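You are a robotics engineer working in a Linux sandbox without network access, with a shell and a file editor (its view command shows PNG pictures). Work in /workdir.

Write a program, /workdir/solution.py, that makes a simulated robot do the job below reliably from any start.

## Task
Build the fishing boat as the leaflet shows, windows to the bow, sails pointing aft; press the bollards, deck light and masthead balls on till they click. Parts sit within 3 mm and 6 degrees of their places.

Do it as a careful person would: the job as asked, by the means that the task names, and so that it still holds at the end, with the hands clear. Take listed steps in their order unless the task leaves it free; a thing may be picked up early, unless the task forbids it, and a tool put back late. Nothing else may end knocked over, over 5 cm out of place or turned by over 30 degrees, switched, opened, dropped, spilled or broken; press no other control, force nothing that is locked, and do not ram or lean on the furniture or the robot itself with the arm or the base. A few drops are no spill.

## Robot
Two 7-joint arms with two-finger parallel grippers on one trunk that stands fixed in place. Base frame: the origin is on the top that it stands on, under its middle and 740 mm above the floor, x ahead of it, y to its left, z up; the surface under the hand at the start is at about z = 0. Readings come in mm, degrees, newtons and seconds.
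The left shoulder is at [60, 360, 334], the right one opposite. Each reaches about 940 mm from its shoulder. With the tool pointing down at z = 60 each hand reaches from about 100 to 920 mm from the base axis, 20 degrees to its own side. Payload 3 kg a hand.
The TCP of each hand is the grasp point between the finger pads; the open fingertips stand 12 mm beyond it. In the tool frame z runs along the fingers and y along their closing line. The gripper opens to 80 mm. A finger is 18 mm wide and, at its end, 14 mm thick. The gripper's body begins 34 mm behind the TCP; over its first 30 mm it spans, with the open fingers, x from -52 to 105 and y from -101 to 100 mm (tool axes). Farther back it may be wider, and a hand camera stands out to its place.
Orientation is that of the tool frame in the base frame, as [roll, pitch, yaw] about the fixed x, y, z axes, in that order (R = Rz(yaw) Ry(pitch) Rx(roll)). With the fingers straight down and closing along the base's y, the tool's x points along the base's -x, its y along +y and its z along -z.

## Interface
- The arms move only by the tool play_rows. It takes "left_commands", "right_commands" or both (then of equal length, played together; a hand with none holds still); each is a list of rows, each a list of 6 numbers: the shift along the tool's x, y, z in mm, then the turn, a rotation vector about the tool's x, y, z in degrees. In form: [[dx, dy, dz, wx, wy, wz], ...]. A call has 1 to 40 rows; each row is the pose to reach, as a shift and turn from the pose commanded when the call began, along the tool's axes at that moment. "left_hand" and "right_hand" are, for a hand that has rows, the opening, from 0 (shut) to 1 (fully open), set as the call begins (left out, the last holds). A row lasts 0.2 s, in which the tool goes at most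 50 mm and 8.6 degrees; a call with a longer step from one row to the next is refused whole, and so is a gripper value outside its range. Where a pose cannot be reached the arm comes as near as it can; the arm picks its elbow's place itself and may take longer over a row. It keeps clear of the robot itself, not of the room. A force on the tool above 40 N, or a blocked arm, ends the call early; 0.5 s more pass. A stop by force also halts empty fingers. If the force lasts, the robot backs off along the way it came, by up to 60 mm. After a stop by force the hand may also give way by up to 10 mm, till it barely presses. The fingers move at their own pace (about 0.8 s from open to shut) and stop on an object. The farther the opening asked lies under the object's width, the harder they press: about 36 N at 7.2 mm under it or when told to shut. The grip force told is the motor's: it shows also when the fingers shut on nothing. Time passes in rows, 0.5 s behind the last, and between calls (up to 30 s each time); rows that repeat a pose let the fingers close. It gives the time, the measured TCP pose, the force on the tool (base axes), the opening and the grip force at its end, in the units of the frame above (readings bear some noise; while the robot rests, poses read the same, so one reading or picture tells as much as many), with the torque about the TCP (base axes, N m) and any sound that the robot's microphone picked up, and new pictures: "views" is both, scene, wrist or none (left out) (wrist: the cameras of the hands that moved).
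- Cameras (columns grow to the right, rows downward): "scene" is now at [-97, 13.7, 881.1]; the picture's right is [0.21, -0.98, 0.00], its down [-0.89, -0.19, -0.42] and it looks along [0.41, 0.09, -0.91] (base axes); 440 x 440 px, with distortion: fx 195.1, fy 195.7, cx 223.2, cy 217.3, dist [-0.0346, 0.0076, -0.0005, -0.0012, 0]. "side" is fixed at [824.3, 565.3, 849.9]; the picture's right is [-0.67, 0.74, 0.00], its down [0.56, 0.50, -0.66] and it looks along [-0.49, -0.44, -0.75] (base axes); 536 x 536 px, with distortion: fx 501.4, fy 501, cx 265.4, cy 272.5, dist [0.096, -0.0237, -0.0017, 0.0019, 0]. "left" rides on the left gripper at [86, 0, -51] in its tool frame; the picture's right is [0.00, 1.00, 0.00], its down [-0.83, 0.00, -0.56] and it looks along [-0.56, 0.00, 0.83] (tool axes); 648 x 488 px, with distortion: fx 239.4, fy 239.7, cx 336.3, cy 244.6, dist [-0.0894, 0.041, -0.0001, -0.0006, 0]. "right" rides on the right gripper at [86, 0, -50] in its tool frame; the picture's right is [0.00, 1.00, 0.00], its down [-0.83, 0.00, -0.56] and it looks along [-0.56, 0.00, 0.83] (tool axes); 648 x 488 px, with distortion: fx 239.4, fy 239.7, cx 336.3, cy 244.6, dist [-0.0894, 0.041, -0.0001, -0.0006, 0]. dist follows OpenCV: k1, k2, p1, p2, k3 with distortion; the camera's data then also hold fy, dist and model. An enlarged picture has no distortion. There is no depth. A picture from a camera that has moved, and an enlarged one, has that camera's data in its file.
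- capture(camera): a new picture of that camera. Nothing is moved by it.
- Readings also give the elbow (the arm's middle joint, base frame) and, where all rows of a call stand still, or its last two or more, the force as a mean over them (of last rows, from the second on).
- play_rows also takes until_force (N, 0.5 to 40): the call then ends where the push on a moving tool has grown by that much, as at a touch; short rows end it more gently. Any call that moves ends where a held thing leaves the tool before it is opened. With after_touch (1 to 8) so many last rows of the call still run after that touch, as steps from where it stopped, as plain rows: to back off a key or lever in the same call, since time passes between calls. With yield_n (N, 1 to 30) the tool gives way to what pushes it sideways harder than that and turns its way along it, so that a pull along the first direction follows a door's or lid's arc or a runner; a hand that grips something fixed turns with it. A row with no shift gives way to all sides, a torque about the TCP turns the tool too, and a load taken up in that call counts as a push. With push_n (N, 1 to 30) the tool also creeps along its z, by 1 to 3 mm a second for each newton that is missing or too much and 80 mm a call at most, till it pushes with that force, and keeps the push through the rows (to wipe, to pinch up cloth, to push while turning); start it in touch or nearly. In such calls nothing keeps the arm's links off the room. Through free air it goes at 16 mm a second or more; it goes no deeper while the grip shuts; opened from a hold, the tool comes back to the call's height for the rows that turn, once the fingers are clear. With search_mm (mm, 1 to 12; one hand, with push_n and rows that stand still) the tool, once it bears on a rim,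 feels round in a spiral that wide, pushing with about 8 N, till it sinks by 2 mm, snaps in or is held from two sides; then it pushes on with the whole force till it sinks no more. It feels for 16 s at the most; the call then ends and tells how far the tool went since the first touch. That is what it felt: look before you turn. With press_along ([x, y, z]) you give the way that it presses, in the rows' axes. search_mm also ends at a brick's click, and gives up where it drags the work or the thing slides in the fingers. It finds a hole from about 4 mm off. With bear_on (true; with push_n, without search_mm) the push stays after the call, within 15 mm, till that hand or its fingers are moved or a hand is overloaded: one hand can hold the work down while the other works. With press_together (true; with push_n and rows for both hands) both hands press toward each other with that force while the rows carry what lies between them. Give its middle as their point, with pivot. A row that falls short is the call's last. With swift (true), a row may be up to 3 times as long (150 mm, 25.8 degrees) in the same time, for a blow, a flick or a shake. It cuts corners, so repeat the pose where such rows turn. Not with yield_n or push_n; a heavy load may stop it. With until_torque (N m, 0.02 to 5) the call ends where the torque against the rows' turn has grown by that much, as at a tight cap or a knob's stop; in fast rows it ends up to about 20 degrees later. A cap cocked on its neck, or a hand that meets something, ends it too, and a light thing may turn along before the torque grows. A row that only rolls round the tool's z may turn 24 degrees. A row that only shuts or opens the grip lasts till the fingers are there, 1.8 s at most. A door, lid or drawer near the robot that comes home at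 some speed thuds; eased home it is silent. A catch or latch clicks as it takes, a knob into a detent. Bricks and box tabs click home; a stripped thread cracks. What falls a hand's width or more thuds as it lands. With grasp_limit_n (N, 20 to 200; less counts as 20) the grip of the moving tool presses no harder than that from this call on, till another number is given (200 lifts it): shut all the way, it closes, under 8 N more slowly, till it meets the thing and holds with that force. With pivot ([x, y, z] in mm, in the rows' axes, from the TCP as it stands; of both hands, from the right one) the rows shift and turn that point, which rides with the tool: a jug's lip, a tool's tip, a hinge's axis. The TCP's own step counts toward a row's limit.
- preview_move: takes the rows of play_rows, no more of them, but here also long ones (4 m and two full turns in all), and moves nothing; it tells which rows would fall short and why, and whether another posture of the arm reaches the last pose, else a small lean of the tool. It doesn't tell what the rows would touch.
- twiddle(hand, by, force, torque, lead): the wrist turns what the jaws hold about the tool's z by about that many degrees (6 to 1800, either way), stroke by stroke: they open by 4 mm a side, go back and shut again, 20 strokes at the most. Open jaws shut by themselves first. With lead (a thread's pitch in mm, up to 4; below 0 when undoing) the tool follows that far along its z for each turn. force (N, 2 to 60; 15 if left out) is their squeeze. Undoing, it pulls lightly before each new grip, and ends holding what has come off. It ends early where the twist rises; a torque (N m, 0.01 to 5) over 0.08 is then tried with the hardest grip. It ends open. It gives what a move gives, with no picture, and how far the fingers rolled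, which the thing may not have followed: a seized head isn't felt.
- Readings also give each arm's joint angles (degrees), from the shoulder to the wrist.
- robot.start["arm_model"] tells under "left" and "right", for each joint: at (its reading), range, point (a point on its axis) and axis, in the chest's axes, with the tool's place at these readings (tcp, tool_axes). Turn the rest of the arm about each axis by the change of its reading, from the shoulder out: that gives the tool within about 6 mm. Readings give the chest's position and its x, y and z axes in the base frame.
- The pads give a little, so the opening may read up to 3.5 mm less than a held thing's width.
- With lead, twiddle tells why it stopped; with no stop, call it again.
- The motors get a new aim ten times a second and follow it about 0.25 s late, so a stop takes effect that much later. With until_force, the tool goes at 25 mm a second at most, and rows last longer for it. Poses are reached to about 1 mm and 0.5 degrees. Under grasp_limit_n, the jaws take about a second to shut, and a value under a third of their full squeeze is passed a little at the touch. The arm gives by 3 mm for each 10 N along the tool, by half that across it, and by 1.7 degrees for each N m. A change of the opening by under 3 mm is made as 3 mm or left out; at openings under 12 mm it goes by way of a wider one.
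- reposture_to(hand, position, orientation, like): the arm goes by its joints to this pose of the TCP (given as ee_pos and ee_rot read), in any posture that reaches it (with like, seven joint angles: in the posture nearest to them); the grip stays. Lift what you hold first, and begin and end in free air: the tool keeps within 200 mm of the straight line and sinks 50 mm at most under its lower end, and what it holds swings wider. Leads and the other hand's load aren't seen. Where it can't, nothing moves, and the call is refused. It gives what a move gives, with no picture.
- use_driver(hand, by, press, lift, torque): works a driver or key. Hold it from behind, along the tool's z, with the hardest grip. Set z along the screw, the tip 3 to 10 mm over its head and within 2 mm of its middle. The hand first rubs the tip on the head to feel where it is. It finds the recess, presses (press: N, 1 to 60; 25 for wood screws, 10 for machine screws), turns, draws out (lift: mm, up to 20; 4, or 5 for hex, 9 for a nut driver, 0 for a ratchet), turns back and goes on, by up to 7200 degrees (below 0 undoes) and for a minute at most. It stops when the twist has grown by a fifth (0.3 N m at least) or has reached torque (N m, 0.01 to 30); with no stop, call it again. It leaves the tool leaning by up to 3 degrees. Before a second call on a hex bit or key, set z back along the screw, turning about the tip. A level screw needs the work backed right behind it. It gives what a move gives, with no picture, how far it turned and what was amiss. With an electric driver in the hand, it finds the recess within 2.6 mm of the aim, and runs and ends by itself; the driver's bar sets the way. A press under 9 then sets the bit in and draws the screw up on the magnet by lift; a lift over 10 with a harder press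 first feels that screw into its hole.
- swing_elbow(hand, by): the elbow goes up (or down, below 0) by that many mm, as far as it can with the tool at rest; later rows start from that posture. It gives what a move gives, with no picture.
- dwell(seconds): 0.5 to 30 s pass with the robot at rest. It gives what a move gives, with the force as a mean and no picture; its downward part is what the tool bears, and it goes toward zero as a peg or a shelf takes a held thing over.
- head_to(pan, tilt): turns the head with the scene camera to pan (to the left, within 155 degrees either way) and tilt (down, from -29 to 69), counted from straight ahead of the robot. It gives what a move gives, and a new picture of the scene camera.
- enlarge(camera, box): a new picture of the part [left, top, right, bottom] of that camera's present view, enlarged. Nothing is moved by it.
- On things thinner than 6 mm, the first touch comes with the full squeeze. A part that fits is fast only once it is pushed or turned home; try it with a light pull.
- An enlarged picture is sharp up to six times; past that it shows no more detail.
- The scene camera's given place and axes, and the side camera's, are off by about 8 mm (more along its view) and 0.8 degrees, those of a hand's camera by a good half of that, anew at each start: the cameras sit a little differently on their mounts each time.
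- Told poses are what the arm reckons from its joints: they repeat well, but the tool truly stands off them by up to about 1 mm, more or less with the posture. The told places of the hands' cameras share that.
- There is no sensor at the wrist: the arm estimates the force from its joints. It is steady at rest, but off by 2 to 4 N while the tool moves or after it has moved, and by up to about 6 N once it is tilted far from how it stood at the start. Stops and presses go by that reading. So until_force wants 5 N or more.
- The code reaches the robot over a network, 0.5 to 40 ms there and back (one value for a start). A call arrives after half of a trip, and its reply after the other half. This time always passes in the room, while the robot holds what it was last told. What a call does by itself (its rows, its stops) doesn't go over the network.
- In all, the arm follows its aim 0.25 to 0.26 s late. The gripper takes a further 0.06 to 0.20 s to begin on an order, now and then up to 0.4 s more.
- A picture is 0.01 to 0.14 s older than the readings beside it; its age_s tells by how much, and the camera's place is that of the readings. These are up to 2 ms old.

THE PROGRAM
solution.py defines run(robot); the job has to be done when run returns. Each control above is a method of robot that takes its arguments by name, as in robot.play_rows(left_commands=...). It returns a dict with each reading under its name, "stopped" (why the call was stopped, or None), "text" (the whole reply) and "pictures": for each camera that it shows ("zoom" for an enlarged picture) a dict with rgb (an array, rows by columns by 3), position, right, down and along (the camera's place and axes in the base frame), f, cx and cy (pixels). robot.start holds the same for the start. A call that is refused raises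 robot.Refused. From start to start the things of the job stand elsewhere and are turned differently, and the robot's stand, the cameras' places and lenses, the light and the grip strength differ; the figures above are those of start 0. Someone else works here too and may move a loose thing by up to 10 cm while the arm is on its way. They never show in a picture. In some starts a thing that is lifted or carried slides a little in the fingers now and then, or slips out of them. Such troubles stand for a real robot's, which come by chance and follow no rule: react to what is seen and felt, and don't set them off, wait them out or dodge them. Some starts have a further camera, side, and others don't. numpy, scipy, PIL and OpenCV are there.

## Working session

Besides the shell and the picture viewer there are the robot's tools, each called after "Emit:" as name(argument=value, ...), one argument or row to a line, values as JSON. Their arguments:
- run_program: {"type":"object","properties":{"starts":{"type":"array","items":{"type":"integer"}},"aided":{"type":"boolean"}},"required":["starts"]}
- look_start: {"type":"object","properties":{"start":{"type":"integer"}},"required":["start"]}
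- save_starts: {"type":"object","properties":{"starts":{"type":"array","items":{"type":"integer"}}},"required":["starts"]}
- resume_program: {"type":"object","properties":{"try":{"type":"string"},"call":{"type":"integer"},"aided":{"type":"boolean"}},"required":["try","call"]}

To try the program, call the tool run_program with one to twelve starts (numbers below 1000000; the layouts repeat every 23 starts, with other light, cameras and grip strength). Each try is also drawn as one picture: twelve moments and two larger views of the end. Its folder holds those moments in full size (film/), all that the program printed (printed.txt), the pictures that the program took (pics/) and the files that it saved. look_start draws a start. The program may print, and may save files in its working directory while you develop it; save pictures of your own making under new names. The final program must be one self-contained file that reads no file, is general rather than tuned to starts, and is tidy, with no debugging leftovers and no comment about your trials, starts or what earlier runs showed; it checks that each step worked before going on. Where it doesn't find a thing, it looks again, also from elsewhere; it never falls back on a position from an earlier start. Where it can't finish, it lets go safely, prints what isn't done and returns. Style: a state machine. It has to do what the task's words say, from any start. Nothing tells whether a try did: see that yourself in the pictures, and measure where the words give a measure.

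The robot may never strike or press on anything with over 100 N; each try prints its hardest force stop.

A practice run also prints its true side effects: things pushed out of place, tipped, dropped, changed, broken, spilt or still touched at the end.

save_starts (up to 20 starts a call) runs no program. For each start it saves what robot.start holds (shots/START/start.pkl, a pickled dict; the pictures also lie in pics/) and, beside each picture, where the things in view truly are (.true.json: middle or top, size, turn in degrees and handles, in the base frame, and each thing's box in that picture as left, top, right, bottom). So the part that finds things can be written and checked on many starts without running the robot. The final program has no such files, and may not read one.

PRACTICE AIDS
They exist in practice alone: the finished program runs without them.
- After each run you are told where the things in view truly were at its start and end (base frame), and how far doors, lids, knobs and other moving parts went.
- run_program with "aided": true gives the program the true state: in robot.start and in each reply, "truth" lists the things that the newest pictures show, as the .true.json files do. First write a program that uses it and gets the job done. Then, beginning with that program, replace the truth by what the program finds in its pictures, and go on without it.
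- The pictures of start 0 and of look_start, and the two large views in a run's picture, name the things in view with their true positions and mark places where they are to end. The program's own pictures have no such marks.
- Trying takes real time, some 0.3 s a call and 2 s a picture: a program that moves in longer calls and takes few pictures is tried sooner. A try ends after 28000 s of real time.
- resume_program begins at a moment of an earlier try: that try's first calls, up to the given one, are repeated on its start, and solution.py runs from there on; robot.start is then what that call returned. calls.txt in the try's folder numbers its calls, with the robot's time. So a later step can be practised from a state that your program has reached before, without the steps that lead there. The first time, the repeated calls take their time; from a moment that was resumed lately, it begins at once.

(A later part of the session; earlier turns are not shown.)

```bash
cd /workdir && python3 - <<'E'
import sys; sys.path.insert(0,'dev')
from ed import *
sub('g_plan.py',"""MOST_EFFORT = 4000      # how many picks are tried before it is taken that there is no way""","""MOST_PICKS = 4000       # how many picks are tried for a step before it is taken that there is no way""")
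sub('g_plan.py',"""        self.effort = 0     # how many picks have been tried for the question in hand""","""        self.picks_left = np.inf    # how many more may be tried for the question in hand""")
sub('g_plan.py',"""or self.effort > MOST_EFFORT:
                continue
            self.effort += 1""","""or self.picks_left <= 0:
                continue
            self.picks_left -= 1""")
sub('j_builder.py',"""            self.planner.effort = 0
""","""            self.planner.picks_left = MOST_PICKS if state is State.PLAN else np.inf
""")
s=open('dev/p2.py').read()
s=s.replace("b.planner.effort=0; st=b.survey(); _print(n,'effort',b.planner.effort,'cramped',","b.planner.picks_left=np.inf; st=b.survey(); _print(n,'cramped',")
s=s.replace("b.planner.effort=0; T=b.next_transfer()\n            if b.planner.effort>1500: _print(n,b.step.name,'effort',b.planner.effort)\n","b.planner.picks_left=4000; T=b.next_transfer()\n            if b.planner.picks_left<2500: _print(n,b.step.name,'left',b.planner.picks_left)\n")
open('dev/p2.py','w').write(s)
E
grep -ln "effort" dev/*.py; python3 build.py dev/tail.py dev/opt.py; python3 dev/lint.py; cp -r src bak/src_22; df -h /workdir | tail -1; cat dev/opt.py
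```

```text
dev/_all.py
unused top []
/dev/vda        252G  5.7G   76G   7% /
OPT['stop']=None
ATTEMPTS=30
OPT['drops']=[['winch drum','orange fish load','deckhouse','smokestack','wheelhouse','cabin roof','cabin roof','mast collar'],['fore mast','aft mast'],['orange sail','white sail']]
OPT['lift']=0.4
OPT['seed']=7
```

Emit:
run_program(
  starts=[185,187,189,191,193,195,197,199,201,203],
  aided=true,
)

```text
start 185: the program ran to its end; ended at 922 s after 716 calls; force stops 0; side effects: none; picture: runs/043_start185/film.png
truly, at the start (base frame, mm): boat hull middle [330.0, 69.0, 68.0], turned 89.0 degrees; deckhouse middle [82.0, -149.0, 13.0], turned 102.0 degrees; wheelhouse middle [243.0, -348.0, 16.0], turned 153.0 degrees; cabin roof middle [130.0, 91.0, 8.0], turned -104.0 degrees; red side lamp middle [494.0, 340.0, 9.0], turned 6.0 degrees; green side lamp middle [539.0, 441.0, 9.0], turned -77.0 degrees; smokestack middle [441.0, -44.0, 23.0], turned -34.0 degrees; teal fish load middle [455.0, -293.0, 12.0], turned 68.0 degrees; orange fish load middle [494.0, 33.0, 12.0], turned 107.0 degrees; winch drum middle [374.0, -221.0, 11.0], turned 99.0 degrees; mast middle [436.0, 346.0, 82.0], turned -89.0 degrees; orange sail middle [366.0, 381.0, 54.0], turned -89.0 degrees; mast middle [434.0, 496.0, 82.0], turned -89.0 degrees; white sail middle [364.0, 485.0, 48.0], turned -89.0 degrees; mast collar middle [472.0, 247.0, 8.0], turned 25.0 degrees; deck light middle [445.0, -214.0, 8.0], turned -63.0 degrees
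truly, at the end (base frame, mm): boat hull middle [330.0, 68.0, 68.0], turned 89.0 degrees; deckhouse middle [329.0, 2.0, 75.0], turned -91.0 degrees; wheelhouse middle [329.0, 25.0, 104.0], turned 90.0 degrees; cabin roof middle [330.0, 25.0, 128.0], turned 89.0 degrees; red side lamp middle [309.0, 25.0, 137.0], turned -40.0 degrees; green side lamp middle [350.0, 24.0, 137.0], turned -78.0 degrees; smokestack middle [329.0, -22.0, 111.0], turned 0.0 degrees; teal fish load middle [330.0, 81.0, 74.0], turned 90.0 degrees; orange fish load middle [330.0, 118.0, 74.0], turned 89.0 degrees; winch drum middle [332.0, 208.0, 73.0], turned 83.0 degrees; mast middle [332.0, 167.0, 132.0], turned -109.0 degrees; orange sail middle [331.0, 132.0, 143.0], turned 89.0 degrees; mast middle [327.0, -69.0, 132.0], turned -93.0 degrees; white sail middle [326.0, -94.0, 133.0], turned 86.0 degrees; mast collar middle [332.0, 169.0, 94.0], turned -9.0 degrees; deck light middle [329.0, 24.0, 139.0], turned 26.0 degrees
left 0 real 1291 | 5 [162] take: the fingers didn't get round the part; [342] carry: a part slipped in the right hand; [539] take: a part slipped in the left hand; [612] take: a part slipped in the left hand

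start 187: the program ran to its end; ended at 1139 s after 829 calls; force stops 0; side effects: none; picture: runs/043_start187/film.png
truly, at the start (base frame, mm): boat hull middle [288.0, 55.0, 68.0], turned -90.0 degrees; deckhouse middle [217.0, -316.0, 13.0], turned 109.0 degrees; wheelhouse middle [456.0, -49.0, 16.0], turned 26.0 degrees; cabin roof middle [95.0, -175.0, 8.0], turned -119.0 degrees; red side lamp middle [429.0, 352.0, 9.0], turned 16.0 degrees; green side lamp middle [176.0, 403.0, 9.0], turned -78.0 degrees; smokestack middle [450.0, -247.0, 23.0], turned 58.0 degrees; teal fish load middle [429.0, -143.0, 12.0], turned -3.0 degrees; orange fish load middle [408.0, 70.0, 12.0], turned 96.0 degrees; winch drum middle [278.0, -207.0, 11.0], turned -127.0 degrees; mast middle [363.0, 430.0, 82.0], turned -66.0 degrees; orange sail middle [284.0, 434.0, 54.0], turned -66.0 degrees; mast middle [301.0, 567.0, 82.0], turned -66.0 degrees; white sail middle [242.0, 528.0, 48.0], turned -66.0 degrees; mast collar middle [491.0, 255.0, 8.0], turned -74.0 degrees; deck light middle [81.0, 43.0, 8.0], turned -80.0 degrees
truly, at the end (base frame, mm): boat hull middle [288.0, 54.0, 68.0], turned -90.0 degrees; deckhouse middle [287.0, 121.0, 75.0], turned 90.0 degrees; wheelhouse middle [287.0, 98.0, 104.0], turned -89.0 degrees; cabin roof middle [287.0, 98.0, 128.0], turned -89.0 degrees; red side lamp middle [308.0, 98.0, 137.0], turned -57.0 degrees; green side lamp middle [266.0, 98.0, 137.0], turned -9.0 degrees; smokestack middle [287.0, 146.0, 111.0], turned 119.0 degrees; teal fish load middle [288.0, 42.0, 74.0], turned 91.0 degrees; orange fish load middle [288.0, 5.0, 74.0], turned 91.0 degrees; winch drum middle [289.0, -85.0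, 73.0], turned -120.0 degrees; mast middle [289.0, -45.0, 132.0], turned -116.0 degrees; orange sail middle [288.0, -9.0, 143.0], turned -88.0 degrees; mast middle [286.0, 192.0, 132.0], turned -149.0 degrees; white sail middle [286.0, 216.0, 133.0], turned -90.0 degrees; mast collar middle [289.0, -47.0, 94.0], turned -89.0 degrees; deck light middle [287.0, 98.0, 139.0], turned -165.0 degrees
left 0 real 1800 | 8 [544] plan: no way to bring the green side lamp to its place; [574] plan: no way to bring the green side lamp to its place; [606] plan: no way to bring the green side lamp to its place; [626] carry: a part slipped in the right hand

start 189: the program ran to its end; ended at 982 s after 656 calls; force stops 1, the hardest at 41 N; side effects: none; picture: runs/043_start189/film.png
truly, at the start (base frame, mm): boat hull middle [304.0, 110.0, 68.0], turned -93.0 degrees; deckhouse middle [130.0, -29.0, 13.0], turned -3.0 degrees; wheelhouse middle [405.0, -197.0, 16.0], turned -21.0 degrees; cabin roof middle [419.0, -394.0, 8.0], turned 33.0 degrees; red side lamp middle [644.0, 330.0, 9.0], turned 0.0 degrees; green side lamp middle [198.0, 187.0, 9.0], turned -30.0 degrees; smokestack middle [506.0, -307.0, 23.0], turned 29.0 degrees; teal fish load middle [420.0, 49.0, 12.0], turned -123.0 degrees; orange fish load middle [131.0, -169.0, 12.0], turned 93.0 degrees; winch drum middle [148.0, 84.0, 11.0], turned 167.0 degrees; mast middle [363.0, 383.0, 82.0], turned -94.0 degrees; orange sail middle [296.0, 424.0, 54.0], turned -94.0 degrees; mast middle [374.0, 533.0, 82.0], turned -94.0 degrees; white sail middle [303.0, 528.0, 48.0], turned -94.0 degrees; mast collar middle [521.0, 353.0, 8.0], turned 143.0 degrees; deck light middle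 [270.0, -122.0, 8.0], turned 99.0 degrees
truly, at the end (base frame, mm): boat hull middle [305.0, 110.0, 68.0], turned -93.0 degrees; deckhouse middle [308.0, 178.0, 75.0], turned 88.0 degrees; wheelhouse middle [307.0, 154.0, 104.0], turned -93.0 degrees; cabin roof middle [307.0, 155.0, 128.0], turned 87.0 degrees; green side lamp middle [198.0, 187.0, 9.0], turned -30.0 degrees; smokestack middle [309.0, 201.0, 111.0], turned 102.0 degrees; teal fish load middle [303.0, 99.0, 74.0], turned -93.0 degrees; orange fish load middle [302.0, 62.0, 74.0], turned -93.0 degrees; winch drum middle [297.0, -29.0, 73.0], turned 74.0 degrees; mast middle [363.0, 383.0, 82.0], turned -94.0 degrees; orange sail middle [296.0, 424.0, 54.0], turned -94.0 degrees; mast middle [374.0, 533.0, 82.0], turned -94.0 degrees; white sail middle [303.0, 528.0, 48.0], turned -94.0 degrees; mast collar middle [521.0, 353.0, 8.0], turned 143.0 degrees; deck light middle [314.0, 152.0, 141.0], turned -18.0 degrees; bollard middle [287.0, 277.0, 71.0], turned 50.0 degrees
left 10 real 1587 | 13 [627] take: the part is not where it was; [635] take: the fingers didn't get round the part; [644] take: the part is not where it was; [653] take: the part is not where it was

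start 191: the program ran to its end; ended at 1842 s after 1348 calls; force stops 1, the hardest at 48 N; side effects: none; picture: runs/043_start191/film.png
truly, at the start (base frame, mm): boat hull middle [285.0, 40.0, 68.0], turned -90.0 degrees; deckhouse middle [150.0, -214.0, 13.0], turned 20.0 degrees; wheelhouse middle [97.0, -18.0, 16.0], turned 168.0 degrees; cabin roof middle [283.0, -199.0, 8.0], turned 127.0 degrees; red side lamp middle [172.0, 104.0, 9.0], turned 11.0 degrees; green side lamp middle [156.0, 272.0, 9.0], turned -146.0 degrees; smokestack middle [379.0, -442.0, 23.0], turned -139.0 degrees; teal fish load middle [463.0, -261.0, 12.0], turned -27.0 degrees; orange fish load middle [345.0, -301.0, 12.0], turned 32.0 degrees; winch drum middle [287.0, -291.0, 11.0], turned -14.0 degrees; mast middle [316.0, 334.0, 82.0], turned -104.0 degrees; orange sail middle [257.0, 386.0, 54.0], turned -104.0 degrees; mast middle [352.0, 480.0, 82.0], turned -104.0 degrees; white sail middle [282.0, 487.0, 48.0], turned -104.0 degrees; mast collar middle [534.0, 451.0, 8.0], turned 110.0 degrees; deck light middle [412.0, -13.0, 8.0], turned 101.0 degrees
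truly, at the end (base frame, mm): boat hull middle [311.0, 51.0, 68.0], turned -78.0 degrees; deckhouse middle [298.0, 117.0, 75.0], turned -78.0 degrees; wheelhouse middle [303.0, 94.0, 104.0], turned -78.0 degrees; cabin roof middle [303.0, 94.0, 128.0], turned -78.0 degrees; red side lamp middle [322.0, 98.0, 137.0], turned -7.0 degrees; green side lamp middle [283.0, 90.0, 137.0], turned 102.0 degrees; smokestack middle [293.0, 140.0, 111.0], turned -111.0 degrees; teal fish load middle [314.0, 40.0, 74.0], turned 102.0 degrees; orange fish load middle [322.0, 3.0, 74.0], turned -78.0 degrees; winch drum middle [154.0, 366.0, 11.0], turned -38.0 degrees; mast middle [332.0, -47.0, 132.0], turned -20.0 degrees; orange sail middle [326.0, -12.0, 143.0], turned -79.0 degrees; mast middle [282.0, 185.0, 132.0], turned -97.0 degrees; white sail middle [250.0, 201.0, 217.0], turned -39.0 degrees; mast collar middle [332.0, -48.0, 94.0], turned -23.0 degrees; deck light middle [303.0, 94.0, 140.0], turned -3.0 degrees
left 3 real 2600 | 29 [1338] plan: no way to bring the white sail to its place; [1341] plan: no way to bring the winch drum to its place; [1344] plan: no way to bring the winch drum to its place; [1346] plan: no way to bring the winch drum to its place

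start 193: the program ran to its end; ended at 953 s after 742 calls; force stops 0; side effects: none; picture: runs/043_start193/film.png
truly, at the start (base frame, mm): boat hull middle [272.0, 96.0, 68.0], turned -88.0 degrees; deckhouse middle [323.0, -319.0, 13.0], turned 134.0 degrees; wheelhouse middle [41.0, -188.0, 16.0], turned -138.0 degrees; cabin roof middle [280.0, -149.0, 8.0], turned 18.0 degrees; red side lamp middle [514.0, 158.0, 9.0], turned -64.0 degrees; green side lamp middle [265.0, 398.0, 9.0], turned -100.0 degrees; smokestack middle [375.0, -156.0, 23.0], turned 108.0 degrees; teal fish load middle [465.0, -163.0, 12.0], turned 118.0 degrees; orange fish load middle [563.0, -292.0, 12.0], turned 23.0 degrees; winch drum middle [144.0, -209.0, 11.0], turned 142.0 degrees; mast middle [415.0, 346.0, 82.0], turned -88.0 degrees; orange sail middle [343.0, 379.0, 54.0], turned -88.0 degrees; mast middle [408.0, 496.0, 82.0], turned -88.0 degrees; white sail middle [339.0, 483.0, 48.0], turned -88.0 degrees; mast collar middle [171.0, 358.0, 8.0], turned -156.0 degrees; deck light middle [465.0, 156.0, 8.0], turned 172.0 degrees
truly, at the end (base frame, mm): boat hull middle [272.0, 96.0, 68.0], turned -88.0 degrees; deckhouse middle [270.0, 164.0, 75.0], turned -88.0 degrees; wheelhouse middle [270.0, 140.0, 104.0], turned -88.0 degrees; cabin roof middle [271.0, 140.0, 128.0], turned 92.0 degrees; red side lamp middle [291.0, 141.0, 137.0], turned -77.0 degrees; green side lamp middle [250.0, 140.0, 137.0], turned -68.0 degrees; smokestack middle [269.0, 187.0, 111.0], turned 156.0 degrees; teal fish load middle [272.0, 84.0, 74.0], turned 93.0 degrees; orange fish load middle [274.0, 47.0, 74.0], turned 92.0 degrees; winch drum middle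 [276.0, -43.0, 73.0], turned -141.0 degrees; mast middle [275.0, -3.0, 132.0], turned -58.0 degrees; orange sail middle [275.0, 33.0, 143.0], turned -90.0 degrees; mast middle [268.0, 234.0, 132.0], turned -134.0 degrees; white sail middle [267.0, 259.0, 134.0], turned -89.0 degrees; mast collar middle [275.0, -4.0, 94.0], turned -148.0 degrees; deck light middle [271.0, 140.0, 139.0], turned 2.0 degrees
left 0 real 1367 | 5 [134] take: the part is not where it was; [326] carry: a part slipped in the right hand; [507] carry: a part slipped in the right hand; [646] take: a part slipped in the left hand

start 195: the program ran to its end; ended at 1402 s after 920 calls; force stops 1, the hardest at 40 N; side effects: none; picture: runs/043_start195/film.png
truly, at the start (base frame, mm): boat hull middle [258.0, 48.0, 68.0], turned -89.0 degrees; deckhouse middle [443.0, -336.0, 13.0], turned -78.0 degrees; wheelhouse middle [249.0, -294.0, 16.0], turned -93.0 degrees; cabin roof middle [521.0, -177.0, 8.0], turned 100.0 degrees; red side lamp middle [390.0, 169.0, 9.0], turned -25.0 degrees; green side lamp middle [391.0, 92.0, 9.0], turned 151.0 degrees; smokestack middle [412.0, -151.0, 23.0], turned -150.0 degrees; teal fish load middle [390.0, -63.0, 12.0], turned 108.0 degrees; orange fish load middle [355.0, -172.0, 12.0], turned 10.0 degrees; winch drum middle [155.0, -72.0, 11.0], turned 137.0 degrees; mast middle [338.0, 399.0, 82.0], turned -87.0 degrees; orange sail middle [266.0, 431.0, 54.0], turned -87.0 degrees; mast middle [330.0, 549.0, 82.0], turned -87.0 degrees; white sail middle [260.0, 535.0, 48.0], turned -87.0 degrees; mast collar middle [498.0, 440.0, 8.0], turned 72.0 degrees; deck light middle [298.0, -392.0, 8.0], turned -27.0 degrees
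truly, at the end (base frame, mm): boat hull middle [258.0, 48.0, 68.0], turned -89.0 degrees; deckhouse middle [256.0, 116.0, 75.0], turned -89.0 degrees; wheelhouse middle [256.0, 93.0, 104.0], turned -89.0 degrees; cabin roof middle [257.0, 93.0, 128.0], turned 91.0 degrees; red side lamp middle [278.0, 93.0, 137.0], turned -13.0 degrees; green side lamp middle [236.0, 93.0, 137.0], turned 137.0 degrees; smokestack middle [256.0, 140.0, 111.0], turned -111.0 degrees; teal fish load middle [258.0, 37.0, 74.0], turned 92.0 degrees; orange fish load middle [258.0, 0.0, 74.0], turned 91.0 degrees; winch drum middle [261.0, -91.0, 73.0], turned -162.0 degrees; mast middle [260.0, -55.0, 132.0], turned 17.0 degrees; orange sail middle [506.0, -80.0, 5.0], turned 111.0 degrees; mast middle [255.0, 185.0, 132.0], turned -164.0 degrees; white sail middle [260.0, 535.0, 48.0], turned -87.0 degrees; mast collar middle [260.0, -54.0, 94.0], turned 14.0 degrees; deck light middle [258.0, 93.0, 139.0], turned -44.0 degrees
left 4 real 1973 | 15 [786] take: the grip missed the part; [801] take: the grip missed the part; [892] take: the grip missed the part; [907] take: the grip missed the part

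start 197: the program ran to its end; ended at 946 s after 716 calls; force stops 0; side effects: none; picture: runs/043_start197/film.png
truly, at the start (base frame, mm): boat hull middle [285.0, -10.0, 68.0], turned -90.0 degrees; deckhouse middle [273.0, -457.0, 13.0], turned -104.0 degrees; wheelhouse middle [388.0, -214.0, 16.0], turned -150.0 degrees; cabin roof middle [399.0, -114.0, 8.0], turned 87.0 degrees; red side lamp middle [114.0, -28.0, 9.0], turned 122.0 degrees; green side lamp middle [221.0, 343.0, 9.0], turned 119.0 degrees; smokestack middle [423.0, -290.0, 23.0], turned 166.0 degrees; teal fish load middle [235.0, -312.0, 12.0], turned -103.0 degrees; orange fish load middle [492.0, -184.0, 12.0], turned 180.0 degrees; winch drum middle [58.0, -113.0, 11.0], turned -57.0 degrees; mast middle [456.0, 275.0, 82.0], turned -101.0 degrees; orange sail middle [395.0, 324.0, 54.0], turned -101.0 degrees; mast middle [485.0, 422.0, 82.0], turned -101.0 degrees; white sail middle [414.0, 425.0, 48.0], turned -101.0 degrees; mast collar middle [166.0, 128.0, 8.0], turned -72.0 degrees; deck light middle [126.0, -98.0, 8.0], turned 5.0 degrees
truly, at the end (base frame, mm): boat hull middle [285.0, -10.0, 68.0], turned -90.0 degrees; deckhouse middle [285.0, 58.0, 75.0], turned 90.0 degrees; wheelhouse middle [285.0, 34.0, 104.0], turned -90.0 degrees; cabin roof middle [285.0, 34.0, 128.0], turned 89.0 degrees; red side lamp middle [305.0, 34.0, 137.0], turned 167.0 degrees; green side lamp middle [264.0, 34.0, 137.0], turned 164.0 degrees; smokestack middle [285.0, 81.0, 111.0], turned -148.0 degrees; teal fish load middle [285.0, -22.0, 74.0], turned 89.0 degrees; orange fish load middle [285.0, -59.0, 74.0], turned -90.0 degrees; winch drum middle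 [285.0, -150.0, 73.0], turned -102.0 degrees; mast middle [286.0, -110.0, 132.0], turned -75.0 degrees; orange sail middle [285.0, -75.0, 143.0], turned -90.0 degrees; mast middle [285.0, 128.0, 132.0], turned 71.0 degrees; white sail middle [285.0, 152.0, 133.0], turned -91.0 degrees; mast collar middle [286.0, -112.0, 94.0], turned 136.0 degrees; deck light middle [285.0, 34.0, 139.0], turned -15.0 degrees
left 0 real 1354 | 3 [274] take: a part slipped in the right hand; [454] carry: a part slipped in the left hand; [594] take: a part slipped in the right hand

start 199: the program ran to its end; ended at 1338 s after 920 calls; force stops 1, the hardest at 51 N; side effects: none; picture: runs/043_start199/film.png
truly, at the start (base frame, mm): boat hull middle [268.0, 93.0, 68.0], turned -96.0 degrees; deckhouse middle [209.0, -266.0, 13.0], turned 116.0 degrees; wheelhouse middle [225.0, -166.0, 16.0], turned -6.0 degrees; cabin roof middle [315.0, -393.0, 8.0], turned 175.0 degrees; red side lamp middle [378.0, 45.0, 9.0], turned -175.0 degrees; green side lamp middle [263.0, 454.0, 9.0], turned 68.0 degrees; smokestack middle [72.0, -52.0, 23.0], turned -66.0 degrees; teal fish load middle [475.0, -65.0, 12.0], turned -49.0 degrees; orange fish load middle [410.0, -222.0, 12.0], turned -121.0 degrees; winch drum middle [445.0, 78.0, 11.0], turned 164.0 degrees; mast middle [481.0, 364.0, 82.0], turned -106.0 degrees; orange sail middle [423.0, 417.0, 54.0], turned -106.0 degrees; mast middle [521.0, 508.0, 82.0], turned -106.0 degrees; white sail middle [451.0, 517.0, 48.0], turned -106.0 degrees; mast collar middle [152.0, 146.0, 8.0], turned 5.0 degrees; deck light middle [63.0, -109.0, 8.0], turned 172.0 degrees
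truly, at the end (base frame, mm): boat hull middle [253.0, 53.0, 68.0], turned -109.0 degrees; deckhouse middle [275.0, 116.0, 75.0], turned -109.0 degrees; wheelhouse middle [267.0, 94.0, 104.0], turned -109.0 degrees; cabin roof middle [267.0, 94.0, 128.0], turned -110.0 degrees; red side lamp middle [286.0, 87.0, 137.0], turned -178.0 degrees; green side lamp middle [248.0, 100.0, 137.0], turned 51.0 degrees; smokestack middle [283.0, 138.0, 111.0], turned -39.0 degrees; teal fish load middle [250.0, 42.0, 74.0], turned 71.0 degrees; orange fish load middle [238.0, 6.0, 74.0], turned -109.0 degrees; winch drum middle [208.0, -79.0, 73.0], turned -171.0 degrees; mast middle [220.0, -43.0, 132.0], turned 142.0 degrees; orange sail middle [387.0, 157.0, 7.0], turned 109.0 degrees; mast middle [299.0, 183.0, 132.0], turned -124.0 degrees; white sail middle [307.0, 205.0, 134.0], turned -111.0 degrees; mast collar middle [221.0, -43.0, 94.0], turned 61.0 degrees; deck light middle [267.0, 94.0, 139.0], turned -3.0 degrees
left 2 real 2173 | 17 [915] plan: no way to bring the orange sail to its place; [917] plan: no way to bring the orange sail to its place; [918] plan: no way to bring the orange sail to its place; [919] plan: no way to bring the orange sail to its place

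start 201: the program ran to its end; ended at 892 s after 690 calls; force stops 0; side effects: none; picture: runs/043_start201/film.png
truly, at the start (base frame, mm): boat hull middle [234.0, 77.0, 68.0], turned -87.0 degrees; deckhouse middle [256.0, -187.0, 13.0], turned 27.0 degrees; wheelhouse middle [355.0, -150.0, 16.0], turned 59.0 degrees; cabin roof middle [268.0, -446.0, 8.0], turned -150.0 degrees; red side lamp middle [348.0, 67.0, 9.0], turned -176.0 degrees; green side lamp middle [139.0, -4.0, 9.0], turned -133.0 degrees; smokestack middle [437.0, -340.0, 23.0], turned 142.0 degrees; teal fish load middle [73.0, -149.0, 12.0], turned -7.0 degrees; orange fish load middle [277.0, -345.0, 12.0], turned 110.0 degrees; winch drum middle [110.0, -92.0, 11.0], turned 39.0 degrees; mast middle [273.0, 314.0, 82.0], turned -105.0 degrees; orange sail middle [214.0, 366.0, 54.0], turned -105.0 degrees; mast middle [311.0, 459.0, 82.0], turned -105.0 degrees; white sail middle [240.0, 467.0, 48.0], turned -105.0 degrees; mast collar middle [400.0, 447.0, 8.0], turned -39.0 degrees; deck light middle [432.0, -218.0, 8.0], turned 39.0 degrees
truly, at the end (base frame, mm): boat hull middle [234.0, 77.0, 68.0], turned -86.0 degrees; deckhouse middle [230.0, 145.0, 75.0], turned -86.0 degrees; wheelhouse middle [231.0, 122.0, 104.0], turned -86.0 degrees; cabin roof middle [231.0, 122.0, 128.0], turned -87.0 degrees; red side lamp middle [251.0, 122.0, 137.0], turned -157.0 degrees; green side lamp middle [211.0, 120.0, 137.0], turned -162.0 degrees; smokestack middle [228.0, 168.0, 111.0], turned -133.0 degrees; teal fish load middle [235.0, 67.0, 74.0], turned -86.0 degrees; orange fish load middle [237.0, 28.0, 74.0], turned 93.0 degrees; winch drum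 middle [242.0, -61.0, 73.0], turned 73.0 degrees; mast middle [240.0, -22.0, 132.0], turned -103.0 degrees; orange sail middle [238.0, 14.0, 143.0], turned -86.0 degrees; mast middle [186.0, 264.0, 5.0], turned -127.0 degrees; white sail middle [240.0, 467.0, 48.0], turned -105.0 degrees; mast collar middle [240.0, -23.0, 94.0], turned -97.0 degrees; deck light middle [231.0, 121.0, 139.0], turned 4.0 degrees
left 3 real 1355 | 10 [683] plan: no way to bring the aft mast to its place; [686] plan: no way to bring the aft mast to its place; [687] plan: no way to bring the aft mast to its place; [688] plan: no way to bring the aft mast to its place

start 203: the program ran to its end; ended at 1068 s after 744 calls; force stops 1, the hardest at 61 N; side effects: none; picture: runs/043_start203/film.png
truly, at the start (base frame, mm): boat hull middle [285.0, -10.0, 68.0], turned -90.0 degrees; deckhouse middle [143.0, 10.0, 13.0], turned 59.0 degrees; wheelhouse middle [218.0, -324.0, 16.0], turned -24.0 degrees; cabin roof middle [341.0, -454.0, 8.0], turned -81.0 degrees; red side lamp middle [305.0, 451.0, 9.0], turned 92.0 degrees; green side lamp middle [571.0, 376.0, 9.0], turned 127.0 degrees; smokestack middle [460.0, -133.0, 23.0], turned -24.0 degrees; teal fish load middle [524.0, -416.0, 12.0], turned 36.0 degrees; orange fish load middle [379.0, -271.0, 12.0], turned -17.0 degrees; winch drum middle [389.0, -338.0, 11.0], turned 111.0 degrees; mast middle [485.0, 270.0, 82.0], turned -81.0 degrees; orange sail middle [410.0, 295.0, 54.0], turned -81.0 degrees; mast middle [462.0, 419.0, 82.0], turned -81.0 degrees; white sail middle [394.0, 398.0, 48.0], turned -81.0 degrees; deck light middle [278.0, -235.0, 8.0], turned 64.0 degrees; bollard middle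 [387.0, -80.0, 9.0], turned -175.0 degrees
truly, at the end (base frame, mm): boat hull middle [284.0, -11.0, 68.0], turned -90.0 degrees; deckhouse middle [284.0, 57.0, 75.0], turned -90.0 degrees; wheelhouse middle [285.0, 33.0, 104.0], turned -90.0 degrees; cabin roof middle [284.0, 33.0, 128.0], turned -90.0 degrees; red side lamp middle [305.0, 33.0, 137.0], turned 77.0 degrees; green side lamp middle [264.0, 33.0, 137.0], turned 96.0 degrees; smokestack middle [285.0, 80.0, 111.0], turned 21.0 degrees; teal fish load middle [284.0, -22.0, 74.0], turned 90.0 degrees; orange fish load middle [284.0, -61.0, 74.0], turned -90.0 degrees; winch drum middle [284.0, -150.0, 73.0], turned 83.0 degrees; mast middle [284.0, -110.0, 132.0], turned -152.0 degrees; orange sail middle [284.0, -74.0, 143.0], turned -90.0 degrees; mast middle [284.0, 126.0, 132.0], turned -134.0 degrees; white sail middle [259.0, 173.0, 5.0], turned 166.0 degrees; mast collar middle [284.0, -112.0, 94.0], turned 133.0 degrees; deck light middle [284.0, 33.0, 140.0], turned -12.0 degrees
left 3 real 1554 | 11 [713] plan: no way to bring the white sail to its place; [728] take: the grip missed the part; [740] take: the grip missed the part; [741] approach: no free way for the right arm
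```

```bash
cd /workdir; for n in 189 191 195 199 201 203 187; do echo "== $n"; grep -E "DROPS|FORCED|BLOCKED|EXC|STOPPED" runs/043_start$n/log.txt | cut -c1-150 | awk '{k=$0; sub(/^\[[0-9]+\] /,"",k); if(k==p){c++} else {if(c>0) print "   x"c+1; c=0; print}; p=k} END{if(c>0) print "   x"c+1}'; done; cat dev/seg.sh
```

```text
== 189
[0] DROPS {'cabin roof': ['carry', 1], 'aft mast': ['carry', 2], 'orange sail': ['lift', 49.57530007201902]}
   [286] STOPPED reposture_to stopped (right hand): the held thing left the tool; the commanded pose is now the measured one
[286] BLOCKED a part slipped in the right hand
[324] FORCED DROP cabin roof (400.77 51.46 146.17 | yaw 76.5 lean 0.3)
[326] BLOCKED a part slipped in the right hand
[551] BLOCKED the part is not where it was
   x3
[577] BLOCKED the fingers didn't get round the part
[586] BLOCKED the part is not where it was
[602] BLOCKED the fingers didn't get round the part
   x2
[627] BLOCKED the part is not where it was
[635] BLOCKED the fingers didn't get round the part
[644] BLOCKED the part is not where it was
   x2
== 191
[0] DROPS {'winch drum': ['carry', 1], 'aft mast': ['carry', 1], 'white sail': ['carry', 2]}
[64] FORCED DROP winch drum (443.49 -64.70 228.22 | yaw 140.0 lean 15.8)
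[66] BLOCKED a part slipped in the left hand
[113] BLOCKED no way to bring the winch drum to its place
[291] BLOCKED a part is nowhere to be seen
[336] BLOCKED no way to bring the winch drum to its place
   x4
[459] BLOCKED a part slipped in the left hand
[488] BLOCKED no way to bring the winch drum to its place
   x8
[834] FORCED DROP aft mast (343.27 264.16 109.73 | yaw -14.0 lean 0.3)
[836] BLOCKED a part slipped in the left hand
[887] BLOCKED no way to bring the winch drum to its place
   x3
[988] FORCED DROP white sail (283.40 175.01 226.70 | yaw -89.5 lean 0.2)
[990] BLOCKED a part slipped in the right hand
   [1018] STOPPED reposture_to stopped (right hand): the force on the tool passed its limit at 48 N (the readings are from after the stop); the comman
[1018] BLOCKED the right arm stopped on its way: stopped (right hand): the force on the tool passed its limit at 48 N (the readings are from after the
[1234] BLOCKED no way to bring the white sail to its place
   x2
[1333] BLOCKED no way to bring the winch drum to its place
[1338] BLOCKED no way to bring the white sail to its place
[1341] BLOCKED no way to bring the winch drum to its place
   x3
== 195
[0] DROPS {'wheelhouse': ['lift', 46.565281585193674], 'fore mast': ['lift', 69.52606628806308], 'orange sail': ['carry', 1]}
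[208] BLOCKED a part slipped in the left hand
[297] FORCED DROP wheelhouse (249.05 -294.25 45.35 | yaw -92.7 lean 0.3)
[299] BLOCKED a part slipped in the left hand
   x2
   [427] STOPPED reposture_to stopped (right hand): the held thing left the tool; the commanded pose is now the measured one
[427] BLOCKED a part slipped in the right hand
[583] FORCED DROP fore mast (338.89 397.91 81.22 | yaw -72.2 lean 0.5)
[585] BLOCKED a part slipped in the right hand
[689] FORCED DROP orange sail (411.15 214.77 195.68 | yaw -107.4 lean 25.6)
[691] BLOCKED a part slipped in the right hand
[706] BLOCKED the grip missed the part
   x9
== 199
[0] DROPS {'orange fish load': ['carry', 1], 'fore mast': ['carry', 2], 'orange sail': ['carry', 1]}
[206] FORCED DROP orange fish load (247.74 14.39 111.33 | yaw 67.3 lean 0.2)
[208] BLOCKED a part slipped in the right hand
[307] BLOCKED the grip missed the part
[635] FORCED DROP fore mast (227.91 -32.67 112.27 | yaw 172.3 lean 0.4)
[637] BLOCKED a part slipped in the left hand
[732] FORCED DROP orange sail (382.99 115.86 162.80 | yaw -109.6 lean 0.9)
[734] BLOCKED a part slipped in the left hand
[749] BLOCKED the grip missed the part
[761] BLOCKED the fingers didn't get round the part
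[773] BLOCKED the grip missed the part
   x4
[827] BLOCKED no way to bring the orange sail to its place
   x7
== 201
[0] DROPS {'mast collar': ['carry', 2], 'aft mast': ['carry', 1], 'white sail': ['carry', 2]}
[48] BLOCKED the hull, the rack or the leaflet is not to be seen
[564] FORCED DROP aft mast (263.25 279.10 224.08 | yaw 1.0 lean 7.8)
[566] BLOCKED a part slipped in the right hand
[576] BLOCKED no way to bring the aft mast to its place
[597] FORCED DROP mast collar (239.05 -22.50 226.31 | yaw -26.5 lean 0.2)
[599] BLOCKED a part slipped in the left hand
[604] BLOCKED no way to bring the aft mast to its place
   x6
== 203
[0] DROPS {'winch drum': ['lift', 41.16412097609614], 'aft mast': ['lift', 52.45305325606276], 'white sail': ['carry', 2]}
[60] FORCED DROP winch drum (390.31 -338.59 42.38 | yaw 150.0 lean 0.2)
[62] BLOCKED a part slipped in the left hand
[481] FORCED DROP aft mast (460.90 419.02 65.03 | yaw -20.6 lean 0.1)
[483] BLOCKED a part slipped in the left hand
[597] FORCED DROP white sail (282.66 126.11 227.62 | yaw -89.1 lean 0.4)
[599] BLOCKED a part slipped in the right hand
[615] BLOCKED the grip missed the part
   x2
[634] BLOCKED no free way for the right arm
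[652] BLOCKED the grip missed the part
[713] BLOCKED no way to bring the white sail to its place
[728] BLOCKED the grip missed the part
   x2
[741] BLOCKED no free way for the right arm
== 187
[0] DROPS {'winch drum': ['carry', 1], 'fore mast': ['lift', 70.31347196660425], 'orange sail': ['carry', 2]}
[71] FORCED DROP winch drum (288.39 -84.65 112.70 | yaw 120.6 lean 0.2)
[73] BLOCKED a part slipped in the left hand
[208] BLOCKED the grip missed the part
[497] BLOCKED no way to bring the green side lamp to its place
[515] FORCED DROP fore mast (360.03 429.65 82.91 | yaw 24.4 lean 0.8)
[517] BLOCKED a part slipped in the left hand
[544] BLOCKED no way to bring the green side lamp to its place
   x3
[624] FORCED DROP orange sail (288.36 -48.99 466.22 | yaw -89.9 lean 0.5)
[626] BLOCKED a part slipped in the right hand
#!/bin/bash
# seg.sh RUN_START from to : compact log lines between two call numbers
d=$(ls -d /workdir/runs/$(printf %03d ${1%_*})_start${1#*_}); python3 - "$d/log.txt" $2 $3 "$4" <<'PY'
import sys,re
f,a,b,pat=sys.argv[1],int(sys.argv[2]),int(sys.argv[3]),sys.argv[4]
for l in open(f):
    m=re.match(r'\s*\[(\d+)\]',l)
    if m and a<=int(m[1])<=b and not re.search('examine|ringed|find:|track:|settle',l) and (not pat or re.search(pat,l)):
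        l=re.sub(r'-?0\.0\b(?!\d)','0',l); l=re.sub(r'\s+',' ',l).replace('until_force','uf').replace('-0. ','0 ').replace(' 0. ',' 0 '); l=re.sub(r' \d+\.\ds ?$','',l)
        print(l.strip()[:175])
PY
```

```bash
cd /workdir && bash dev/seg.sh 43_195 695 722; echo; bash dev/seg.sh 43_189 470 560 '==|BLOCK|measure|snap|transfer|triang|push_n' | tail -70
```

```text
[695] measure_fitted: 1 cover 0.02 share 0.24 off [-27.2, -37.6, -89.03] [0.8, 1.4, 167.3]
[696] identify: [385.8 121.7 12. ] r63
[696] == search orange sail t=953 m339
[696] == plan orange sail t=953 m339
[696] transfer: NONE
[696] transfer: ASIDE orange sail right cost 25.5 (pick 13.7 place 11.9) w51/80 grip [-17. -9.2 70.5][-1, -3, -1, 11, 0, -23] tilt 115 slant 25/25 q [ 54. 30. 0 114. 37. 44. 5
[696] transfer: right cost 18.7 (pick 2.0 place 16.7) w51/63 grip [-16.9 -7.4 71. ] tilt 90 slant 0/90 q [ 25. 0 -2. 166. 0 14. -8.] -> [ 47. 28. -2. 103. 15. 138. 10.] z 172 
[696] transfer: left cost 7.2 (pick 3.6 place 2.8) w16/28 grip [0 0 86.] tilt 0 slant 0/0 q [ 101. -17. -36. 137. -12. 58. -165.] -> [ 49. -14. 15. 137. 4. 57. -28.] z 187 idl
[696] == approach orange sail t=953 m339
[698] r rows1 [0. 0 0. 0 0. 0.] right_hand=1.0 -> [367.0, 145.8, 90.5] F [0.1, -0.2, 0.5] w 79.8 0.1
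[700] find_again: (421.32 100.73 7.98 | yaw 33.5 lean 90)
[700] == take orange sail t=971 m406
[701] r rows4 [-15.6 0.3 36.4 0.1 0 -0.1] uf=10 -> [367.1, 145.7, 51.0] F [1.1, -1.1, 1.3] w 79.8 0.1
[702] triangulate: 2 (421.67 100.78 7.02 | yaw 33.4 lean 90) [-81.85, -10.77, 10.53]
[703] r rows8 [-14.2 0.7 33.4 0.1 0 0 ] uf=10 -> [366.2, 147.4, 15.0] F [1.2, -0.6, 1.0] w 79.8 0.1
[704] triangulate: 3 (421.69 100.77 6.99 | yaw 33.4 lean 90) [-68.24, -11.64, -22.68]
[705] r rows1 [0. 0 0. 0 0. 0.] right_hand=0 -> [366.1, 147.4, 15.1] F [1.2, -0.5, 1.0] w 14.8 30.3
[706] r rows1 [0. 0 0. 0 0. 0.] right_hand=1.0 -> [366.1, 147.4, 15.0] F [1.2, -0.5, 1.1] w 79.8 0
[706] BLOCKED the grip missed the part
[706] == recover orange sail t=980 m406
[707] r rows7 [ 30.9 0.2 -68.8 0 0. 0 ] -> [366.1, 147.0, 90.3] F [1.3, -0.3, -0.6] w 79.8 0.1
[707] == search orange sail t=982 m406
[707] == plan orange sail t=982 m406
[707] transfer: NONE
[707] transfer: ASIDE orange sail right cost 25.5 (pick 13.6 place 11.9) w51/80 grip [-16.5 -9. 70.1][-2, -4, -1, 11, 0, -24] tilt 115 slant 25/25 q [ 33. 32. 21. 115. 21. 40.
[707] transfer: right cost 18.5 (pick 1.8 place 16.7) w51/63 grip [-16.9 -7.4 71. ] tilt 90 slant 0/90 q [ 18. 0 4. 166. 0 14. -7.] -> [ 47. 28. -2. 103. 15. 138. 10.] z 172 i
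[707] transfer: right cost 7.3 (pick 4.1 place 3.2) w16/28 grip [0 0 86.] tilt 0 slant 0/0 q [ 22. -37. 33. 151. 22. 63. 97.] -> [ 61. -31. -4. 152. -2. 59. -33.] z 187 idle 0
[707] == approach orange sail t=982 m406
[709] r rows1 [0. 0 0. 0 0. 0.] right_hand=1.0 -> [378.8, 138.2, 90.8] F [0.1, 0.1, 0.1] w 79.8 0.1
[711] identify: [403.4 74.4 12. ] r32
[711] == search orange sail t=991 m406
[711] == plan orange sail t=991 m406
[711] transfer: NONE
[711] transfer: ASIDE orange sail right cost 16.5 (pick 4.9 place 11.6) w51/66 grip [-16.8 -8.6 70.2][0, 0, 0, -2, 0, -6] tilt 90 slant 2/0 q [ 56. 27. 1. 120. -1. 34. -101.] 
[711] transfer: right cost 17.9 (pick 1.1 place 16.7) w51/63 grip [-16.9 -7.4 71. ] tilt 90 slant 0/90 q [ 49. 7. -23. 156. 10. 18. 106.] -> [ 47. 28. -2. 103. 15. 138. 10.] z
[711] transfer: right cost 7.3 (pick 4.1 place 3.2) w16/28 grip [0 0 86.] tilt 0 slant 0/0 q [ 22. -37. 33. 151. 22. 63. 97.] -> [ 61. -31. -4. 152. -2. 59. -33.] z 187 idle 0
[711] == approach orange sail t=991 m406
[714] r rows1 [0. 0 0. 0 0. 0.] right_hand=0.83 -> [374.2, 123.0, 90.2] F [-0.8, -0.8, 0.5] w 65.8 0.2
[716] find_again: (444.74 106.61 6.31 | yaw 62.6 lean 89.5)
[716] == take orange sail t=1010 m406
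[717] r rows4 [ 0.6 -1.3 41.4 0.1 -0.2 0.5] uf=10 -> [374.8, 123.3, 48.7] F [0.5, -0.4, 1.6] w 65.8 0.1
[718] triangulate: 2 (444.74 106.60 6.41 | yaw 62.5 lean 89.5) [72.24, -11.19, 41.55]
[719] r rows7 [ 0.5 -0.8 34.6 0.1 -0.2 0.1] uf=10 -> [374.4, 123.3, 14.9] F [-0.7, -1.6, 2.3] w 65.8 0.1
[720] triangulate: 3 (444.76 106.64 6.45 | yaw 62.5 lean 89.5) [71.82, -10.38, 7.72]
[721] r rows1 [0. 0 0. 0 0. 0.] right_hand=0 -> [376.1, 125.6, 23.0] F [-0.3, -0.4, 16.5] w 13.0 30
[722] r rows1 [0. 0 0. 0 0. 0.] right_hand=0.83 -> [375.9, 125.4, 22.7] F [-0.1, -1.9, -1.1] w 66.8 0.1
[722] BLOCKED the grip missed the part
[722] == recover orange sail t=1021 m406

[479] measure_grip: [0, -0.2, 2.0, 0, 0, 0] share 0.21 0.57 part (310.52 151.94 131.01 | yaw 147.1 lean 0.4)
[479] == let_go deck light t=607 m323
[481] == check deck light t=610 m323
[482] measure_fitted: 1 cover 0.55 share 0.32 off [0.01, -0.02, 0.01] [0, 0, 0]
[482] == push_home deck light t=610 m323
[501] r rows1 [ 0.4 0 1.4 0 0. 0 ] -> [310.1, 156.0, 164.7] F [0.4, -0.5, 1.8] w 0 0.5 stopped in row 1 (right hand): the force on the tool passed its limit at 41 N (the readi
[502] == check deck light t=635 m323
[502] == push_home deck light t=635 m323
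[526] == check deck light t=655 m323
[526] == plan deck light t=655 m323
[526] transfer: right cost 0.9 (pick 0.7 place 0.1) w16/28 grip [ 0 0. 15.] tilt 0 slant 0/0 q [ 62. 12. 2. 121. -1. 47. 23.] -> [ 62. 14. 2. 122. -1. 44. 23.] z 144 idle 0
[526] == approach deck light t=655 m323
[530] == search deck light t=658 m323
[533] measure_fitted: 1 cover 0.39 share 0.11 off [-0.05, 0, 0.02] [0, 0, 0]
[535] == search deck light t=661 m323
[535] == plan deck light t=661 m323
[535] transfer: NONE
[535] transfer: ASIDE deck light right cost 4.5 (pick 4.1 place 0.4) w16/29 grip [ 1.8 -0.2 20. ][0, 0, 0, 0, 0, 2] tilt 23 slant 0/23 q [ 67. 12. -4. 121. 2. 47. -28.] -> [ 2
[535] transfer: right cost 1.7 (pick 1.3 place 0.4) w16/28 grip [ 0 0. 15.] tilt 0 slant 0/0 q [ 27. 2. -1. 163. 0 15. -49.] -> [ 68. 14. -3. 122. 1. 44. -69.] z 144 idle 0
[535] == approach deck light t=661 m323
[539] == search deck light t=676 m323
[539] == plan deck light t=676 m323
[539] transfer: NONE
[539] transfer: ASIDE deck light right cost 6.9 (pick 5.8 place 1.1) w16/37 grip [ 0.2 0 20.5][0, -4, 0, -2, 0, 1] tilt 1 slant 2/1 q [ 60. 15. 4. 117. 0 51. -85.] -> [ 25. 1.
[539] transfer: right cost 1.9 (pick 1.5 place 0.4) w16/28 grip [ 0 0. 15.] tilt 0 slant 0/0 q [ 23. 2. 4. 163. 0 15. -123.] -> [ 65. 14. -1. 122. 0 44. -113.] z 144 idle 0
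[539] == approach deck light t=676 m323
[543] == search deck light t=697 m323
[543] == plan deck light t=697 m323
[543] transfer: NONE
[543] transfer: ASIDE deck light right cost 7.3 (pick 6.3 place 0.9) w16/44 grip [ 0.2 0 18.4][0, 8, 0, 8, 0, -1] tilt 1 slant 8/1 q [ 60. 10. 2. 127. 9. 39. -140.] -> [ 23. 1
[543] transfer: right cost 1.5 (pick 1.1 place 0.4) w16/28 grip [ 0 0. 15.] tilt 0 slant 0/0 q [ 29. 2. -2. 163. 0 15. -64.] -> [ 62. 14. 2. 122. -1. 44. -97.] z 144 idle 0
[543] == approach deck light t=697 m323
[547] == take deck light t=711 m323
[549] triangulate: 2 (309.10 150.82 120.13 | yaw 15.0 lean 0) [0.44, -2.27, 54.38]
[551] triangulate: 3 None
[551] BLOCKED the part is not where it was
[551] == recover deck light t=718 m323
[552] == search deck light t=720 m323
[552] == plan deck light t=720 m323
[552] transfer: NONE
[552] transfer: ASIDE deck light right cost 6.3 (pick 5.3 place 1.0) w16/37 grip [0 0 20.5][0, 4, 0, 2, 0, 0] tilt 0 slant 2/0 q [ 61. 10. 3. 124. 0 43. -101.] -> [ 25. 1. 1. 
[552] transfer: right cost 1.3 (pick 1.0 place 0.4) w16/28 grip [ 0 0. 15.] tilt 0 slant 0/0 q [ 24. 2. 2. 163. 0 15. -138.] -> [ 65. 14. -1. 122. 0 44. -113.] z 144 idle 0
[552] == approach deck light t=720 m323
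[556] == take deck light t=730 m323
[558] triangulate: 2 (309.82 154.88 120.01 | yaw 165.0 lean 0) [0.47, -1.99, 55.57]
[560] triangulate: 3 None
[560] BLOCKED the part is not where it was
[560] == recover deck light t=736 m323
```

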